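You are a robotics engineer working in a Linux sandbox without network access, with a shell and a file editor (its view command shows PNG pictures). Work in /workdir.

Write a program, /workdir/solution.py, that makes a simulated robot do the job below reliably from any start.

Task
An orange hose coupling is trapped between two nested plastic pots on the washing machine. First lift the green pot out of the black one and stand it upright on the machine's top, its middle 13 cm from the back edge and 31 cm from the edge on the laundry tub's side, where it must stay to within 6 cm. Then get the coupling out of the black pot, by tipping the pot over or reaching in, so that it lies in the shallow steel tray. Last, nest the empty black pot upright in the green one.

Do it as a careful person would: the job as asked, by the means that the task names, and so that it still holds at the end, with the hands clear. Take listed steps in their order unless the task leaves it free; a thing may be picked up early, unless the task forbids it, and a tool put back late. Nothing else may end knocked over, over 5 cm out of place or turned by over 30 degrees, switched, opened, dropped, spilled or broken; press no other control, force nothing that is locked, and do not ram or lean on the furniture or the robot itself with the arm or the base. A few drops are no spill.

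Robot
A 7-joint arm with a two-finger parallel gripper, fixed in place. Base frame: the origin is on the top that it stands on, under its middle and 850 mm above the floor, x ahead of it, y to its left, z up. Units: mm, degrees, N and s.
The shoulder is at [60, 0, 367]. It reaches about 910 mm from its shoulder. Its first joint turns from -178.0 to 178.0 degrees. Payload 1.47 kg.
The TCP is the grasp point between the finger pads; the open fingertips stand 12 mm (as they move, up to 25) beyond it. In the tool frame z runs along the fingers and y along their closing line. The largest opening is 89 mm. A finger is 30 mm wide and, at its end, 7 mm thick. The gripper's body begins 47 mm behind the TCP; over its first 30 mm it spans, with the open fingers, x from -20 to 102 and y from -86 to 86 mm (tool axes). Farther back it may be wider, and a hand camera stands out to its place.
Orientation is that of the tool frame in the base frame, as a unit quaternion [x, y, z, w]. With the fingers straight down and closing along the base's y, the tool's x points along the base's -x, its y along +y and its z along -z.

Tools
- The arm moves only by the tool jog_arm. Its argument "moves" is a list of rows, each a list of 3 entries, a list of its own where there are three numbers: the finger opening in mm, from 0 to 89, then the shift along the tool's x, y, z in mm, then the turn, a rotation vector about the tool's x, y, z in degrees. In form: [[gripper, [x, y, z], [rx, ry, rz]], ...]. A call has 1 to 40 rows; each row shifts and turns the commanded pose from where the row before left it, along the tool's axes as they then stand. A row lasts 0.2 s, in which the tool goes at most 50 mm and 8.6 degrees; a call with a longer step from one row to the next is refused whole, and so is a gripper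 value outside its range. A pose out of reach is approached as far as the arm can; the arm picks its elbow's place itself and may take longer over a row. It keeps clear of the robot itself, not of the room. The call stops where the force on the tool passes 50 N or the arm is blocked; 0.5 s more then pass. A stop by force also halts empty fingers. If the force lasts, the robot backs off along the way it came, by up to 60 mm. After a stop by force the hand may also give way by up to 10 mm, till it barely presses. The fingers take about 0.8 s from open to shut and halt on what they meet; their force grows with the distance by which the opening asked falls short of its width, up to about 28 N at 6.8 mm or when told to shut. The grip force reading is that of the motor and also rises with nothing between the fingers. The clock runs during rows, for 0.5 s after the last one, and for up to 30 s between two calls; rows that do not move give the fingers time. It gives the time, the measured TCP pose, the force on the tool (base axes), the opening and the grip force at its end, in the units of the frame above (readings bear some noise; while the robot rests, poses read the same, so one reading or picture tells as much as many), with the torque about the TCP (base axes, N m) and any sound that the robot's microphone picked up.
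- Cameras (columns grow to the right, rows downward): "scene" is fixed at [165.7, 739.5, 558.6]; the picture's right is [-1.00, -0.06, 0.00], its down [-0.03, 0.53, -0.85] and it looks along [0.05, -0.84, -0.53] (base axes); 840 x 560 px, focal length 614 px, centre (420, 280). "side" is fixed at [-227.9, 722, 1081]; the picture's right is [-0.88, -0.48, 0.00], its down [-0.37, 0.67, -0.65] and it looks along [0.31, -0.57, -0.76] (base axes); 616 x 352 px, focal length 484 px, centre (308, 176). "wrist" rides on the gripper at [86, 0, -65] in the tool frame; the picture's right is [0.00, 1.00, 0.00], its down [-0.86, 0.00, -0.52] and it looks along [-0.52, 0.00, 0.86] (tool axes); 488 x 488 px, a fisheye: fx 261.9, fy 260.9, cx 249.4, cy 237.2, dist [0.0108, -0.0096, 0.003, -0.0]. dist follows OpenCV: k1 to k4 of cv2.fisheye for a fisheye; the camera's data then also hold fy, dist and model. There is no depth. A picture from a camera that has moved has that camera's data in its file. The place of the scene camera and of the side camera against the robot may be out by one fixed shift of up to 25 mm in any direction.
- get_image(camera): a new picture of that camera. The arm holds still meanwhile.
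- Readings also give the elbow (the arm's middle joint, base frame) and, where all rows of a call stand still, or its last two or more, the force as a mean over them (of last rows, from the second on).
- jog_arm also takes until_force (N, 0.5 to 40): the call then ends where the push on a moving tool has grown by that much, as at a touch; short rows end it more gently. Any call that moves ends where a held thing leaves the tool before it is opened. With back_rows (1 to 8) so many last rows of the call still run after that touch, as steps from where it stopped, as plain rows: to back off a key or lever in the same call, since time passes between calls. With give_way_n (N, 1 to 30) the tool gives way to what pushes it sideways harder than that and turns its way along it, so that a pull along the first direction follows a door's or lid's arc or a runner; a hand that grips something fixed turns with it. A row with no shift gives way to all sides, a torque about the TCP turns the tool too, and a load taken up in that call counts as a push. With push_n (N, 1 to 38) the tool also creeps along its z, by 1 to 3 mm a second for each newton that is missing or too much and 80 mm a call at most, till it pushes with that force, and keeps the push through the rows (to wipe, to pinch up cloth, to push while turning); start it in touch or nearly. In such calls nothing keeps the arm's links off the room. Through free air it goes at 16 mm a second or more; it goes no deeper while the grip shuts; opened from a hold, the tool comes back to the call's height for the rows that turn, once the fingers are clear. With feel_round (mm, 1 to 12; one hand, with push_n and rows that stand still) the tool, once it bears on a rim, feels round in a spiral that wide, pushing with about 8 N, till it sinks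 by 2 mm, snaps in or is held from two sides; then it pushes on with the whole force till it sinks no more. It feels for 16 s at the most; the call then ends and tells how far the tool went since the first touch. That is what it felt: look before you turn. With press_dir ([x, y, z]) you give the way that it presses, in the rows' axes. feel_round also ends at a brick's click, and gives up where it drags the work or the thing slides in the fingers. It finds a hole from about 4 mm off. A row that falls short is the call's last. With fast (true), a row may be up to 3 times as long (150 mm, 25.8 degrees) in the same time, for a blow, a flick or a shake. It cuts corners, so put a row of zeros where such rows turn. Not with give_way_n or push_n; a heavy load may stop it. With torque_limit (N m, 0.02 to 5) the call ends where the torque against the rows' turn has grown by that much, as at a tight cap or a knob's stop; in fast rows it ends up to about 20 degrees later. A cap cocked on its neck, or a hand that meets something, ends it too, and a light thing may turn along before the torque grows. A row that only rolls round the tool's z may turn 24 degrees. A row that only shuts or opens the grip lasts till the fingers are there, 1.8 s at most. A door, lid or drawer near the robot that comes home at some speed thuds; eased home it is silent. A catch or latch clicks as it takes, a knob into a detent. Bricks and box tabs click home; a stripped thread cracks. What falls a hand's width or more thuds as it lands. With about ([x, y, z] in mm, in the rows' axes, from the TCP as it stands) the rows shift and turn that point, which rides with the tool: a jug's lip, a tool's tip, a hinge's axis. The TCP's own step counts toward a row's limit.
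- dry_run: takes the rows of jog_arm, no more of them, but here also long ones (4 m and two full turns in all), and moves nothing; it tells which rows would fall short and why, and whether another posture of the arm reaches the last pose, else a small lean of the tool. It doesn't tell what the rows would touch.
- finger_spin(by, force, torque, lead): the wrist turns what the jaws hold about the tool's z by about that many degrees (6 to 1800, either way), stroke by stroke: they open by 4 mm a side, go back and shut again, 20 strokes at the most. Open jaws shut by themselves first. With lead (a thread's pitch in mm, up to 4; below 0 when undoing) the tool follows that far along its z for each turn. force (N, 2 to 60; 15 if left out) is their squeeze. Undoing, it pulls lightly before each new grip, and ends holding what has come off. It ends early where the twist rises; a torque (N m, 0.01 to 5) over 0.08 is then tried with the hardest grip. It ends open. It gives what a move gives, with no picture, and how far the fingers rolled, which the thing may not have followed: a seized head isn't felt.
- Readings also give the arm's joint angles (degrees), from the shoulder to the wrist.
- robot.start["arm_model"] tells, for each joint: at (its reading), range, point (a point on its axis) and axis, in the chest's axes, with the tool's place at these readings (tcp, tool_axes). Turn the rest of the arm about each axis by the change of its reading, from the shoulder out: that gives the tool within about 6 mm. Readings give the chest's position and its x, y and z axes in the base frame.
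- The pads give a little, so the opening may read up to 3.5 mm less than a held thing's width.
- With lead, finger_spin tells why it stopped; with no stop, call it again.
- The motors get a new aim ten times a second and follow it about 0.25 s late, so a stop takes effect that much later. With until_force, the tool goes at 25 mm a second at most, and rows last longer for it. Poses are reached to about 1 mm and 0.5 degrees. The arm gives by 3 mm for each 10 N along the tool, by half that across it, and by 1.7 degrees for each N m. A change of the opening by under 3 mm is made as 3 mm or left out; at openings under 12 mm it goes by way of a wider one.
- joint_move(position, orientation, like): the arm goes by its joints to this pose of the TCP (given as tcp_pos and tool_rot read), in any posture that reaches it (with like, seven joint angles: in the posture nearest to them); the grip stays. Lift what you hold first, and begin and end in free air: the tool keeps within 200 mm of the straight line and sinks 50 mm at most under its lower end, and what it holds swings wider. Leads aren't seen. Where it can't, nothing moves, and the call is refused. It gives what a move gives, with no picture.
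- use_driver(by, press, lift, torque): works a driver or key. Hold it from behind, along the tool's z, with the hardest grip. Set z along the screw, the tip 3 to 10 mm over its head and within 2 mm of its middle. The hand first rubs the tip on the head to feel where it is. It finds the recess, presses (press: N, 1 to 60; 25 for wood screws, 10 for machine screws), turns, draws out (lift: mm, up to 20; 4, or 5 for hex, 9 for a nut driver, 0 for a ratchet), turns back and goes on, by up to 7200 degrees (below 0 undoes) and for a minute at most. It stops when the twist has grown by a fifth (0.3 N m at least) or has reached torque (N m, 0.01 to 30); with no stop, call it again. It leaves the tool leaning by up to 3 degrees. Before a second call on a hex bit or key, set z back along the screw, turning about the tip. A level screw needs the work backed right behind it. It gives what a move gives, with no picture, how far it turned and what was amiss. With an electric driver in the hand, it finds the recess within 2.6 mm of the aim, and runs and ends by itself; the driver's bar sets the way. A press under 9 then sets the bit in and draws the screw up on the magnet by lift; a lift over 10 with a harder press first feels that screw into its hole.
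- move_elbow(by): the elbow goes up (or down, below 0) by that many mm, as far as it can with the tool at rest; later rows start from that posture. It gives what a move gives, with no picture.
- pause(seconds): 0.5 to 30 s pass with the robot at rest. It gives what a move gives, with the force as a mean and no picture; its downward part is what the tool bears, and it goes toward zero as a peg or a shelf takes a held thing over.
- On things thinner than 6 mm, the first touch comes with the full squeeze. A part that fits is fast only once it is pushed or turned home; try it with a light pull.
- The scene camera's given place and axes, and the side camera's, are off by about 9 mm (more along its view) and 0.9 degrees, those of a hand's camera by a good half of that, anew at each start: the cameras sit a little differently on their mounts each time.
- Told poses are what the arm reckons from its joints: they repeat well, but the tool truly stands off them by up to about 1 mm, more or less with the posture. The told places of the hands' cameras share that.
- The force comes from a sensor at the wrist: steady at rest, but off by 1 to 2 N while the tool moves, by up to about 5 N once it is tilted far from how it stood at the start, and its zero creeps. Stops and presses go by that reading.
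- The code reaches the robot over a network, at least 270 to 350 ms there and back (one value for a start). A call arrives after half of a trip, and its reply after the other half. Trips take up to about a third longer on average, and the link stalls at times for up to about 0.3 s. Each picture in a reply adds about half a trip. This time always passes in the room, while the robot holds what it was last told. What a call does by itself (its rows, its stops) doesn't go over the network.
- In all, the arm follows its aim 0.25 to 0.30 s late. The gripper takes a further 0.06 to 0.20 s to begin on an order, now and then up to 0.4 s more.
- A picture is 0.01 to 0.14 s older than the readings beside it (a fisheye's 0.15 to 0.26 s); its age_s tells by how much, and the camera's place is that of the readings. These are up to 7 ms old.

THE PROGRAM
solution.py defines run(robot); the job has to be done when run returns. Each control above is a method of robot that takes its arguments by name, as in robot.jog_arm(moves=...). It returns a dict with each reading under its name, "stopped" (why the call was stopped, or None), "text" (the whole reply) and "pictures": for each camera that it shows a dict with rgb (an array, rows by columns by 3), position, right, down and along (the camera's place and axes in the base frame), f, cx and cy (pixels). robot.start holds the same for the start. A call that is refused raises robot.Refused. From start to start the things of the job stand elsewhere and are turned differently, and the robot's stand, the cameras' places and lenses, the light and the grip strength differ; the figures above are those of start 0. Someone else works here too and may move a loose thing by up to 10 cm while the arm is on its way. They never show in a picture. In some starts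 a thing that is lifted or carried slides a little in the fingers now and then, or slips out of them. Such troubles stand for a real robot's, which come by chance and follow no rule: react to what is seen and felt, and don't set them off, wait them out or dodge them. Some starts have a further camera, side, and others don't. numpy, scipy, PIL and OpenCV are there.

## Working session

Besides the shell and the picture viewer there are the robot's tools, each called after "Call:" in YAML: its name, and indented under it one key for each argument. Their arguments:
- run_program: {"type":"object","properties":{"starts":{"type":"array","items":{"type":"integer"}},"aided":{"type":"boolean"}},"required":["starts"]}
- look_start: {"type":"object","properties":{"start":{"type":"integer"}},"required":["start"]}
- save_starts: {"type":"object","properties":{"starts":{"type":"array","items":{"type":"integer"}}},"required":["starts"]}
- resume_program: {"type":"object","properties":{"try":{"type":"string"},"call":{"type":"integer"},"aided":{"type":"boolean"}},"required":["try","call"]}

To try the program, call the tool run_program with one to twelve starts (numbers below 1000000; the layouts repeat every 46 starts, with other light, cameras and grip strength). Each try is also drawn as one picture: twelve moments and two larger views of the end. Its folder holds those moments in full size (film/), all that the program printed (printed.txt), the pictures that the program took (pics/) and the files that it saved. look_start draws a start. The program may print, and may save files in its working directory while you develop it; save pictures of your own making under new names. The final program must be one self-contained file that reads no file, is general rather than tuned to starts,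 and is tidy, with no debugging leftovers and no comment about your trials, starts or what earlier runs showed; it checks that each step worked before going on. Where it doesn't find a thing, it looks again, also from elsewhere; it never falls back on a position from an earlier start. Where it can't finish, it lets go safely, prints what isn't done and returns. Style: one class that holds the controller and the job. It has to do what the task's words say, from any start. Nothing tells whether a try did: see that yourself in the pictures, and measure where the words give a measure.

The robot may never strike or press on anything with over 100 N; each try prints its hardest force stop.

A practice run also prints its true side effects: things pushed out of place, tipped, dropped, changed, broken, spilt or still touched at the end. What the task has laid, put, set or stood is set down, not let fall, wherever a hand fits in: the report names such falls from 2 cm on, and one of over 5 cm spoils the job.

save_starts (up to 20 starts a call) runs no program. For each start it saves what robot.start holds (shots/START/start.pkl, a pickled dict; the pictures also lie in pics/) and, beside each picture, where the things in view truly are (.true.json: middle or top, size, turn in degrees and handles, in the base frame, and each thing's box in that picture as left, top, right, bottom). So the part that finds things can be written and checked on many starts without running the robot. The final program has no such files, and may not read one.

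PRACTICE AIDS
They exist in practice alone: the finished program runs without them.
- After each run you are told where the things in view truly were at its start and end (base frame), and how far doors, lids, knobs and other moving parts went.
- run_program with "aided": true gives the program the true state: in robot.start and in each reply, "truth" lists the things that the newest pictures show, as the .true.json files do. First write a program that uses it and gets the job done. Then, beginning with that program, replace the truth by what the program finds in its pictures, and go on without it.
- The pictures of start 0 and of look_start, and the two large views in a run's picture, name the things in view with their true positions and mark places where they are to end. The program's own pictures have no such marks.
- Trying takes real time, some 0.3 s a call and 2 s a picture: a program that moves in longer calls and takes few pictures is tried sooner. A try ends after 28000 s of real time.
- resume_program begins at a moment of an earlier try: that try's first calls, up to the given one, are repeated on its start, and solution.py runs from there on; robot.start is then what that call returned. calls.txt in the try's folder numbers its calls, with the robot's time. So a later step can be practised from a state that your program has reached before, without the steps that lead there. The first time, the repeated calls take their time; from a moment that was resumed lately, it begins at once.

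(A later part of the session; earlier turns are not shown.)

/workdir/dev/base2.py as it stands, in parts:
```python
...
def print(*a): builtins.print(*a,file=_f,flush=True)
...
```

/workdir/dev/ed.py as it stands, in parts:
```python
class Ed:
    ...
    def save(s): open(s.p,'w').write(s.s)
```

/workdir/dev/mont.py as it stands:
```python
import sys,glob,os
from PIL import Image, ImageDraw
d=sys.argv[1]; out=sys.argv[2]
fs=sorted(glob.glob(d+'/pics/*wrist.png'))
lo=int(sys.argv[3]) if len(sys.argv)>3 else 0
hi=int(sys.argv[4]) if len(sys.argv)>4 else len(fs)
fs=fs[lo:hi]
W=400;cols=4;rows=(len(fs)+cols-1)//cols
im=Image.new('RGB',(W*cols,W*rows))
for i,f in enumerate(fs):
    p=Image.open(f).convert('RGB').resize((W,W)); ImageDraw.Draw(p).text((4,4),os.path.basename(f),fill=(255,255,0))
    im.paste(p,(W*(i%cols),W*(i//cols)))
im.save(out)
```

View /workdir/pics/ends.png

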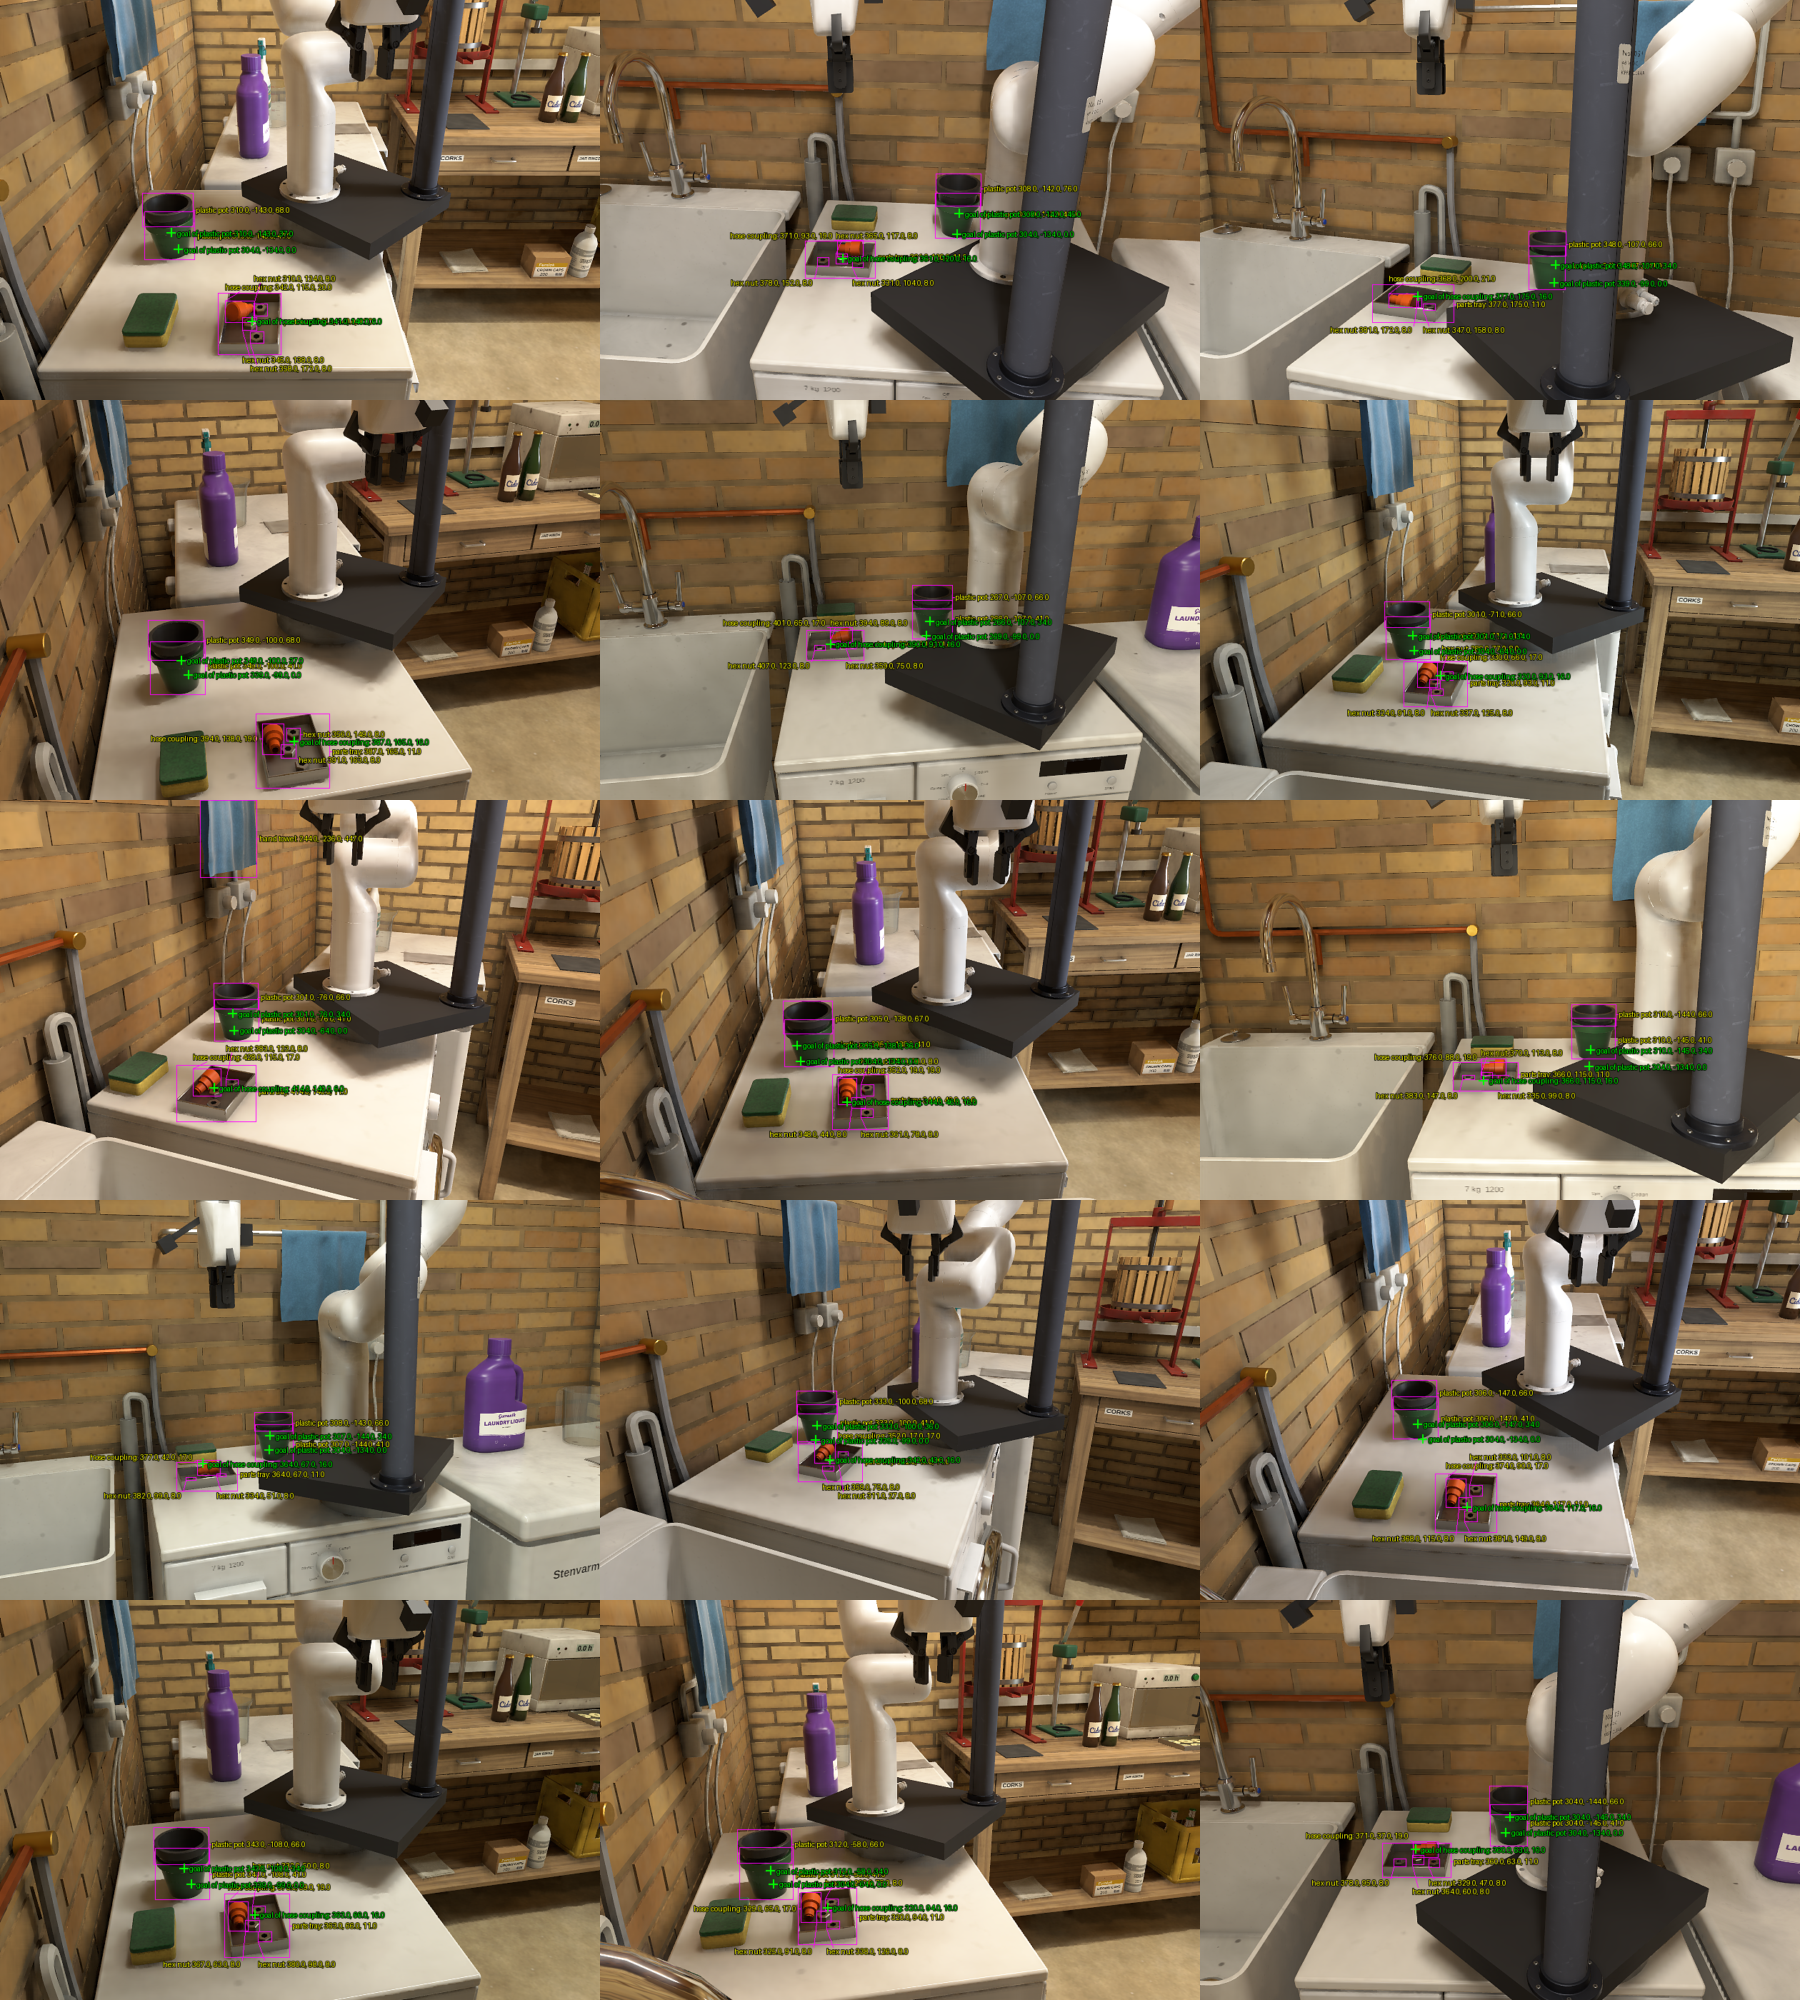

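Call:
run_program:
  starts: [500011,512345,523457,534561,545677,556783,567899,578903,589017,590129,601231,612347]
  aided: false

```text
start 500011: the program ran to its end; ended at 227 s after 91 calls; force stops 0; side effects: none; picture: runs/027_start500011/film.png
truly, at the start (base frame, mm): plastic pot middle [216.0, 188.0, 93.0], turned -135.0 degrees; washing machine top top [216.0, -32.0, 0.0], turned -135.0 degrees; parts tray middle [344.0, 47.0, 11.0], turned -135.0 degrees; plastic pot middle [216.0, 188.0, 41.0], turned -135.0 degrees; tap spout middle [795.0, 308.0, 280.0], turned to 0.0 degrees (shut 0.0, open 60.0)
truly, at the end (base frame, mm): plastic pot middle [312.0, -136.0, 41.0], turned 148.0 degrees; washing machine top top [216.0, -32.0, 0.0], turned -135.0 degrees; hose coupling middle [333.0, 74.0, 19.0], turned 138.0 degrees; parts tray middle [343.0, 47.0, 11.0], turned -135.0 degrees; plastic pot middle [312.0, -136.0, 74.0], turned 161.0 degrees; hex nut middle [361.0, 79.0, 8.0], turned -135.0 degrees; hex nut middle [313.0, 31.0, 8.0], turned -95.0 degrees; hex nut middle [348.0, 44.0, 8.0], turned -115.0 degrees
truly, parts that move: tap spout turns from 0 (shut) to 60 (open) degrees: 0 at the start, 0 to 0 on the way, 0 at the end; washing machine soap drawer slides from 0 (shut) to 200 (open) mm: 0 at the start, 0 to 0 on the way, 0 at the end; washing machine program dial turns from 0 (shut) to 315 (open) degrees: 0 at the start, 0 to 0 on the way, 0 at the end; washing machine power button slides from 0 (shut) to 2 (open) mm: -0 at the start, -0 to -0 on the way, -0 at the end
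Done: the coupling lies in the tray and the black pot is nested in the green one.

start 512345: the program ran to its end; ended at 229 s after 89 calls; force stops 0; side effects: none; picture: runs/027_start512345/film.png
truly, at the start (base frame, mm): plastic pot middle [193.0, 235.0, 93.0], turned -135.0 degrees; washing machine top top [216.0, 39.0, 0.0], turned -135.0 degrees; parts tray middle [320.0, 94.0, 11.0], turned -135.0 degrees; plastic pot middle [193.0, 236.0, 41.0], turned -135.0 degrees; hex nut middle [338.0, 126.0, 8.0], turned -135.0 degrees; hex nut middle [290.0, 78.0, 8.0], turned -95.0 degrees; hex nut middle [325.0, 91.0, 8.0], turned -115.0 degrees; washing machine soap drawer middle [207.0, 310.0, -80.0], slid to 0.0 (shut 0.0, open 200.0)
truly, at the end (base frame, mm): plastic pot middle [303.0, -73.0, 41.0], turned 149.0 degrees; washing machine top top [216.0, 39.0, 0.0], turned -135.0 degrees; hose coupling middle [325.0, 68.0, 19.0], turned 134.0 degrees; parts tray middle [320.0, 94.0, 11.0], turned -135.0 degrees; plastic pot middle [303.0, -72.0, 66.0], turned 149.0 degrees; hex nut middle [290.0, 78.0, 8.0], turned -95.0 degrees; hex nut middle [338.0, 126.0, 8.0], turned -135.0 degrees; hex nut middle [325.0, 92.0, 8.0], turned -115.0 degrees
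truly, parts that move: washing machine soap drawer slides from 0 (shut) to 200 (open) mm: 0 at the start, 0 to 0 on the way, 0 at the end; washing machine program dial turns from 0 (shut) to 315 (open) degrees: 0 at the start, 0 to 0 on the way, 0 at the end; washing machine power button slides from 0 (shut) to 2 (open) mm: -0 at the start, -0 to -0 on the way, -0 at the end
Done: the coupling lies in the tray and the black pot is nested in the green one.

start 523457: the program ran to its end; ended at 226 s after 86 calls; force stops 0; side effects: none; picture: runs/027_start523457/film.png
truly, at the start (base frame, mm): plastic pot middle [240.0, 212.0, 93.0], turned -135.0 degrees; washing machine top top [251.0, 4.0, 0.0], turned -135.0 degrees; parts tray middle [368.0, 71.0, 11.0], turned -135.0 degrees; plastic pot middle [240.0, 212.0, 41.0], turned -135.0 degrees; hand towel middle [280.0, -272.0, 447.0], its own corners [[357.0, -186.0, 334.0], [194.0, -336.0, 339.0], [208.0, -352.0, 332.0], [365.0, -200.0, 338.0]], 6% lying open; hex nut middle [385.0, 103.0, 8.0], turned -135.0 degrees; hex nut middle [372.0, 68.0, 8.0], turned -115.0 degrees; hex nut middle [337.0, 54.0, 8.0], turned -95.0 degrees
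truly, at the end (base frame, mm): plastic pot middle [347.0, -106.0, 41.0], turned 156.0 degrees; washing machine top top [251.0, 4.0, 0.0], turned -135.0 degrees; hose coupling middle [379.0, 45.0, 19.0], turned 126.0 degrees; parts tray middle [368.0, 71.0, 11.0], turned -135.0 degrees; plastic pot middle [346.0, -106.0, 66.0], turned 156.0 degrees; hex nut middle [337.0, 54.0, 8.0], turned -95.0 degrees; hex nut middle [385.0, 102.0, 8.0], turned -135.0 degrees; hex nut middle [372.0, 69.0, 8.0], turned -114.0 degrees
truly, parts that move: washing machine soap drawer slides from 0 (shut) to 200 (open) mm: 0 at the start, 0 to 0 on the way, 0 at the end; washing machine program dial turns from 0 (shut) to 315 (open) degrees: 0 at the start, 0 to 0 on the way, 0 at the end; washing machine power button slides from 0 (shut) to 2 (open) mm: -0 at the start, -0 to -0 on the way, -0 at the end; washing machine start button slides from 0 (shut) to 2 (open) mm: -0 at the start, -0 to -0 on the way, -0 at the end
Done: the coupling lies in the tray and the black pot is nested in the green one.

start 534561: the program ran to its end; ended at 256 s after 97 calls; force stops 0; side effects: none; picture: runs/027_start534561/film.png
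truly, at the start (base frame, mm): plastic pot middle [236.0, 259.0, 93.0], turned -135.0 degrees; washing machine top top [216.0, -32.0, 0.0], turned -135.0 degrees; parts tray middle [363.0, 117.0, 11.0], turned -135.0 degrees; plastic pot middle [236.0, 259.0, 41.0], turned -135.0 degrees; hex nut middle [368.0, 115.0, 8.0], turned -115.0 degrees; hex nut middle [381.0, 149.0, 8.0], turned -135.0 degrees; hex nut middle [333.0, 101.0, 8.0], turned -95.0 degrees; sponge middle [477.0, 4.0, 16.0]
truly, at the end (base frame, mm): plastic pot middle [312.0, -145.0, 41.0], turned 143.0 degrees; washing machine top top [216.0, -32.0, 0.0], turned -135.0 degrees; hose coupling middle [374.0, 91.0, 17.0], turned 114.0 degrees; parts tray middle [363.0, 117.0, 11.0], turned -135.0 degrees; plastic pot middle [313.0, -145.0, 66.0], turned 143.0 degrees; hex nut middle [333.0, 101.0, 8.0], turned -95.0 degrees; hex nut middle [381.0, 149.0, 8.0], turned -135.0 degrees; hex nut middle [368.0, 115.0, 8.0], turned -114.0 degrees
truly, parts that move: washing machine soap drawer slides from 0 (shut) to 200 (open) mm: 0 at the start, 0 to 0 on the way, 0 at the end; washing machine program dial turns from 0 (shut) to 315 (open) degrees: 0 at the start, 0 to 0 on the way, 0 at the end; washing machine power button slides from 0 (shut) to 2 (open) mm: -0 at the start, -0 to -0 on the way, -0 at the end; cold tap turns from 0 (shut) to 85 (open) degrees: 0 at the start, 0 to 0 on the way, 0 at the end
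Done: the coupling lies in the tray and the black pot is nested in the green one.

start 545677: the program ran to its end; ended at 239 s after 88 calls; force stops 0; side effects: none; picture: runs/027_start545677/film.png
truly, at the start (base frame, mm): plastic pot middle [259.0, 302.0, 93.0], turned -135.0 degrees; washing machine top top [180.0, 4.0, 0.0], turned -135.0 degrees; parts tray middle [387.0, 161.0, 11.0], turned -135.0 degrees; plastic pot middle [259.0, 302.0, 41.0], turned -135.0 degrees
truly, at the end (base frame, mm): plastic pot middle [282.0, -102.0, 41.0], turned 151.0 degrees; washing machine top top [180.0, 4.0, 0.0], turned -135.0 degrees; hose coupling middle [396.0, 133.0, 19.0], turned 128.0 degrees; parts tray middle [387.0, 161.0, 11.0], turned -135.0 degrees; plastic pot middle [282.0, -101.0, 67.0], turned 154.0 degrees; hex nut middle [356.0, 144.0, 8.0], turned -95.0 degrees
truly, parts that move: washing machine soap drawer slides from 0 (shut) to 200 (open) mm: 0 at the start, 0 to 0 on the way, 0 at the end; washing machine program dial turns from 0 (shut) to 315 (open) degrees: 0 at the start, 0 to 0 on the way, 0 at the end; washing machine power button slides from 0 (shut) to 2 (open) mm: -0 at the start, -0 to -0 on the way, -0 at the end; cold tap turns from 0 (shut) to 85 (open) degrees: 0 at the start, 0 to 0 on the way, 0 at the end; tap spout turns from 0 (shut) to 60 (open) degrees: 0 at the start, 0 to 0 on the way, 0 at the end
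Done: the coupling lies in the tray and the black pot is nested in the green one.

start 556783: the program ran to its end; ended at 243 s after 93 calls; force stops 0; side effects: none; picture: runs/027_start556783/film.png
truly, at the start (base frame, mm): plastic pot middle [233.0, 204.0, 93.0], turned -135.0 degrees; washing machine top top [216.0, -32.0, 0.0], turned -135.0 degrees; parts tray middle [360.0, 63.0, 11.0], turned -135.0 degrees; plastic pot middle [233.0, 204.0, 41.0], turned -135.0 degrees; hand towel middle [244.0, -307.0, 447.0], its own corners [[322.0, -221.0, 334.0], [159.0, -371.0, 339.0], [173.0, -387.0, 332.0], [330.0, -235.0, 338.0]], 6% lying open
truly, at the end (base frame, mm): plastic pot middle [308.0, -145.0, 41.0], turned 147.0 degrees; washing machine top top [216.0, -32.0, 0.0], turned -135.0 degrees; hose coupling middle [352.0, 37.0, 19.0], turned -175.0 degrees; parts tray middle [360.0, 63.0, 11.0], turned -135.0 degrees; plastic pot middle [308.0, -145.0, 66.0], turned 147.0 degrees; hex nut middle [329.0, 47.0, 8.0], turned -95.0 degrees; hex nut middle [378.0, 95.0, 8.0], turned -135.0 degrees
truly, parts that move: washing machine soap drawer slides from 0 (shut) to 200 (open) mm: 0 at the start, 0 to 0 on the way, 0 at the end; washing machine program dial turns from 0 (shut) to 315 (open) degrees: 0 at the start, 0 to 0 on the way, 0 at the end; cold tap turns from 0 (shut) to 85 (open) degrees: 0 at the start, 0 to 0 on the way, 0 at the end
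Done: the coupling lies in the tray and the black pot is nested in the green one.

start 567899: the program ran to its end; ended at 230 s after 89 calls; force stops 0; side effects: none; picture: runs/027_start567899/film.png
truly, at the start (base frame, mm): plastic pot middle [216.0, 187.0, 93.0], turned -135.0 degrees; washing machine top top [251.0, 4.0, 0.0], turned -135.0 degrees; parts tray middle [343.0, 46.0, 11.0], turned -135.0 degrees; plastic pot middle [216.0, 187.0, 41.0], turned -135.0 degrees; hand towel middle [280.0, -272.0, 447.0], its own corners [[357.0, -186.0, 334.0], [194.0, -336.0, 339.0], [208.0, -351.0, 332.0], [365.0, -200.0, 338.0]], 6% lying open; sponge middle [456.0, -67.0, 16.0]; hex nut middle [347.0, 43.0, 8.0], turned -115.0 degrees; hex nut middle [361.0, 78.0, 8.0], turned -135.0 degrees
truly, at the end (base frame, mm): plastic pot middle [346.0, -102.0, 41.0], turned 158.0 degrees; washing machine top top [251.0, 4.0, 0.0], turned -135.0 degrees; hose coupling middle [350.0, 19.0, 19.0], turned 127.0 degrees; parts tray middle [343.0, 46.0, 11.0], turned -135.0 degrees; plastic pot middle [346.0, -102.0, 68.0], turned 165.0 degrees; hex nut middle [361.0, 78.0, 8.0], turned -135.0 degrees; hex nut middle [313.0, 30.0, 8.0], turned -95.0 degrees; hex nut middle [347.0, 44.0, 8.0], turned -114.0 degrees
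truly, parts that move: washing machine soap drawer slides from 0 (shut) to 200 (open) mm: 0 at the start, 0 to 0 on the way, 0 at the end; washing machine program dial turns from 0 (shut) to 315 (open) degrees: 0 at the start, 0 to 0 on the way, 0 at the end
Done: the coupling lies in the tray and the black pot is nested in the green one.

start 578903: the program ran to its end; ended at 227 s after 90 calls; force stops 0; side effects: none; picture: runs/027_start578903/film.png
truly, at the start (base frame, mm): plastic pot middle [237.0, 209.0, 93.0], turned -135.0 degrees; washing machine top top [216.0, -32.0, 0.0], turned -135.0 degrees; parts tray middle [364.0, 67.0, 11.0], turned -135.0 degrees; plastic pot middle [237.0, 209.0, 41.0], turned -135.0 degrees; hex nut middle [382.0, 99.0, 8.0], turned -135.0 degrees; hex nut middle [368.0, 64.0, 8.0], turned -115.0 degrees; sponge middle [477.0, -46.0, 16.0]; hex nut middle [334.0, 51.0, 8.0], turned -95.0 degrees; hand towel middle [244.0, -307.0, 447.0], its own corners [[322.0, -221.0, 334.0], [159.0, -371.0, 339.0], [173.0, -387.0, 332.0], [330.0, -235.0, 338.0]], 6% lying open; tap spout middle [795.0, 308.0, 280.0], turned to 0.0 degrees (shut 0.0, open 60.0)
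truly, at the end (base frame, mm): plastic pot middle [303.0, -143.0, 41.0], turned 145.0 degrees; washing machine top top [216.0, -32.0, 0.0], turned -135.0 degrees; hose coupling middle [374.0, 40.0, 18.0], turned 122.0 degrees; parts tray middle [364.0, 67.0, 11.0], turned -135.0 degrees; plastic pot middle [304.0, -143.0, 66.0], turned 145.0 degrees; hex nut middle [334.0, 51.0, 8.0], turned -95.0 degrees; hex nut middle [382.0, 99.0, 8.0], turned -135.0 degrees; hex nut middle [368.0, 65.0, 8.0], turned -115.0 degrees
truly, parts that move: tap spout turns from 0 (shut) to 60 (open) degrees: 0 at the start, 0 to 0 on the way, 0 at the end; washing machine soap drawer slides from 0 (shut) to 200 (open) mm: 0 at the start, 0 to 0 on the way, 0 at the end; washing machine program dial turns from 0 (shut) to 315 (open) degrees: 0 at the start, 0 to 0 on the way, 0 at the end; cold tap turns from 0 (shut) to 85 (open) degrees: 0 at the start, 0 to 0 on the way, 0 at the end
Done: the coupling lies in the tray and the black pot is nested in the green one.

start 589017: the program ran to its end; ended at 222 s after 83 calls; force stops 0; side effects: none; picture: runs/027_start589017/film.png
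truly, at the start (base frame, mm): plastic pot middle [259.0, 306.0, 93.0], turned -135.0 degrees; washing machine top top [251.0, 4.0, 0.0], turned -135.0 degrees; parts tray middle [387.0, 165.0, 11.0], turned -135.0 degrees; plastic pot middle [259.0, 306.0, 41.0], turned -135.0 degrees
truly, at the end (base frame, mm): plastic pot middle [347.0, -106.0, 41.0], turned 154.0 degrees; washing machine top top [251.0, 4.0, 0.0], turned -135.0 degrees; hose coupling middle [399.0, 137.0, 17.0], turned 115.0 degrees; parts tray middle [388.0, 163.0, 11.0], turned -134.0 degrees; plastic pot middle [347.0, -106.0, 68.0], turned 159.0 degrees; hex nut middle [358.0, 147.0, 8.0], turned -94.0 degrees
truly, parts that move: washing machine soap drawer slides from 0 (shut) to 200 (open) mm: 0 at the start, 0 to 0 on the way, 0 at the end; washing machine program dial turns from 0 (shut) to 315 (open) degrees: 0 at the start, 0 to 0 on the way, 0 at the end; washing machine power button slides from 0 (shut) to 2 (open) mm: -0 at the start, -0 to -0 on the way, -0 at the end; cold tap turns from 0 (shut) to 85 (open) degrees: 0 at the start, 0 to 0 on the way, 0 at the end
Done: the coupling lies in the tray and the black pot is nested in the green one.

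start 590129: the program ran to its end; ended at 223 s after 89 calls; force stops 0; side effects: none; picture: runs/027_start590129/film.png
truly, at the start (base frame, mm): plastic pot middle [236.0, 259.0, 93.0], turned -135.0 degrees; washing machine top top [216.0, -32.0, 0.0], turned -135.0 degrees; parts tray middle [363.0, 117.0, 11.0], turned -135.0 degrees; plastic pot middle [236.0, 259.0, 41.0], turned -135.0 degrees
truly, at the end (base frame, mm): plastic pot middle [312.0, -142.0, 41.0], turned 141.0 degrees; washing machine top top [216.0, -32.0, 0.0], turned -135.0 degrees; hose coupling middle [356.0, 90.0, 19.0], turned -164.0 degrees; parts tray middle [363.0, 117.0, 11.0], turned -135.0 degrees; plastic pot middle [312.0, -142.0, 66.0], turned 142.0 degrees; hex nut middle [333.0, 102.0, 8.0], turned -95.0 degrees; hex nut middle [381.0, 149.0, 8.0], turned -135.0 degrees; hex nut middle [368.0, 115.0, 8.0], turned -116.0 degrees
truly, parts that move: washing machine soap drawer slides from 0 (shut) to 200 (open) mm: 0 at the start, 0 to 0 on the way, 0 at the end; washing machine program dial turns from 0 (shut) to 315 (open) degrees: 0 at the start, 0 to 0 on the way, 0 at the end; cold tap turns from 0 (shut) to 85 (open) degrees: 0 at the start, 0 to 0 on the way, 0 at the end
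Done: the coupling lies in the tray and the black pot is nested in the green one.

start 601231: the program ran to its end; ended at 232 s after 89 calls; force stops 0; side effects: none; picture: runs/027_start601231/film.png
truly, at the start (base frame, mm): plastic pot middle [296.0, 199.0, 93.0], turned -135.0 degrees; washing machine top top [216.0, -32.0, 0.0], turned -135.0 degrees; parts tray middle [424.0, 57.0, 11.0], turned -135.0 degrees; plastic pot middle [296.0, 199.0, 41.0], turned -135.0 degrees; hand towel middle [244.0, -307.0, 447.0], its own corners [[322.0, -221.0, 334.0], [159.0, -371.0, 339.0], [173.0, -387.0, 332.0], [330.0, -235.0, 338.0]], 6% lying open
truly, at the end (base frame, mm): plastic pot middle [304.0, -143.0, 41.0], turned 152.0 degrees; washing machine top top [216.0, -32.0, 0.0], turned -135.0 degrees; hose coupling middle [435.0, 31.0, 17.0], turned 112.0 degrees; parts tray middle [424.0, 57.0, 11.0], turned -135.0 degrees; plastic pot middle [305.0, -143.0, 66.0], turned 152.0 degrees; hex nut middle [393.0, 41.0, 8.0], turned -95.0 degrees
truly, parts that move: washing machine soap drawer slides from 0 (shut) to 200 (open) mm: 0 at the start, 0 to 0 on the way, 0 at the end; washing machine program dial turns from 0 (shut) to 315 (open) degrees: 0 at the start, 0 to 0 on the way, 0 at the end; cold tap turns from 0 (shut) to 85 (open) degrees: 0 at the start, 0 to 0 on the way, 0 at the end; tap spout turns from 0 (shut) to 60 (open) degrees: 0 at the start, 0 to 0 on the way, 0 at the end
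Done: the coupling lies in the tray and the black pot is nested in the green one.

start 612347: the program ran to its end; ended at 222 s after 90 calls; force stops 0; side effects: none; picture: runs/027_start612347/film.png
truly, at the start (base frame, mm): plastic pot middle [236.0, 259.0, 93.0], turned -135.0 degrees; washing machine top top [216.0, -32.0, 0.0], turned -135.0 degrees; parts tray middle [363.0, 117.0, 11.0], turned -135.0 degrees; plastic pot middle [236.0, 259.0, 41.0], turned -135.0 degrees; hex nut middle [381.0, 149.0, 8.0], turned -135.0 degrees
truly, at the end (base frame, mm): plastic pot middle [302.0, -150.0, 41.0], turned 137.0 degrees; washing machine top top [216.0, -32.0, 0.0], turned -135.0 degrees; hose coupling middle [375.0, 90.0, 17.0], turned 114.0 degrees; parts tray middle [364.0, 117.0, 11.0], turned -135.0 degrees; plastic pot middle [302.0, -150.0, 66.0], turned 137.0 degrees; hex nut middle [334.0, 100.0, 8.0], turned -95.0 degrees; hex nut middle [381.0, 149.0, 8.0], turned -135.0 degrees; hex nut middle [368.0, 114.0, 8.0], turned -114.0 degrees
truly, parts that move: washing machine soap drawer slides from 0 (shut) to 200 (open) mm: 0 at the start, 0 to 0 on the way, 0 at the end; washing machine program dial turns from 0 (shut) to 315 (open) degrees: 0 at the start, 0 to 0 on the way, 0 at the end; cold tap turns from 0 (shut) to 85 (open) degrees: 0 at the start, 0 to 0 on the way, 0 at the end
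Done: the coupling lies in the tray and the black pot is nested in the green one.
```

```bash
cd /workdir && for d in runs/027_start*; do echo $d $(wc -l < $d/calls.txt) $(grep -c get_image $d/calls.txt); done; python3 - <<'E'
from PIL import Image
import glob, numpy as np
ds=sorted(glob.glob('runs/027_start*'))
im=Image.new('RGB',(1800,1600))
for i,d in enumerate(ds):
    p=Image.open(d+'/film.png').convert('RGB').crop((20,600,620,1000))
    im.paste(p,(600*(i%3),400*(i//3)))
im.save('pics/ends2.png')
rows=[((251,4),(343,-108)),((216,39),(312,-58)),((216,-32),(304,-145)),((216,-32),(312,-136)),((216,39),(303,-73)),((251,4),(347,-106)),((216,-32),(312,-145)),((180,4),(282,-102)),((216,-32),(308,-145)),((251,4),(346,-102)),((216,-32),(303,-143)),((251,4),(347,-106)),((216,-32),(312,-142)),((216,-32),(304,-143)),((216,-32),(302,-150))]
print([round(float(np.hypot(*(np.array(p)-c-np.array([95.5,-109.6])))),1) for c,p in rows])
E
python3 dev/mont.py runs/027_start534561 pics/ma.png 6 24; python3 dev/mont.py runs/027_start556783 pics/mb.png 6 22
```

```text
runs/027_start500011 91 20
runs/027_start512345 89 20
runs/027_start523457 86 20
runs/027_start534561 97 23
runs/027_start545677 88 20
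runs/027_start556783 93 20
runs/027_start567899 89 20
runs/027_start578903 90 20
runs/027_start589017 83 20
runs/027_start590129 89 20
runs/027_start601231 89 20
runs/027_start612347 90 20
[4.2, 12.6, 8.2, 5.6, 8.8, 0.6, 3.4, 7.4, 4.9, 3.6, 8.6, 0.6, 0.6, 7.6, 12.7]
```

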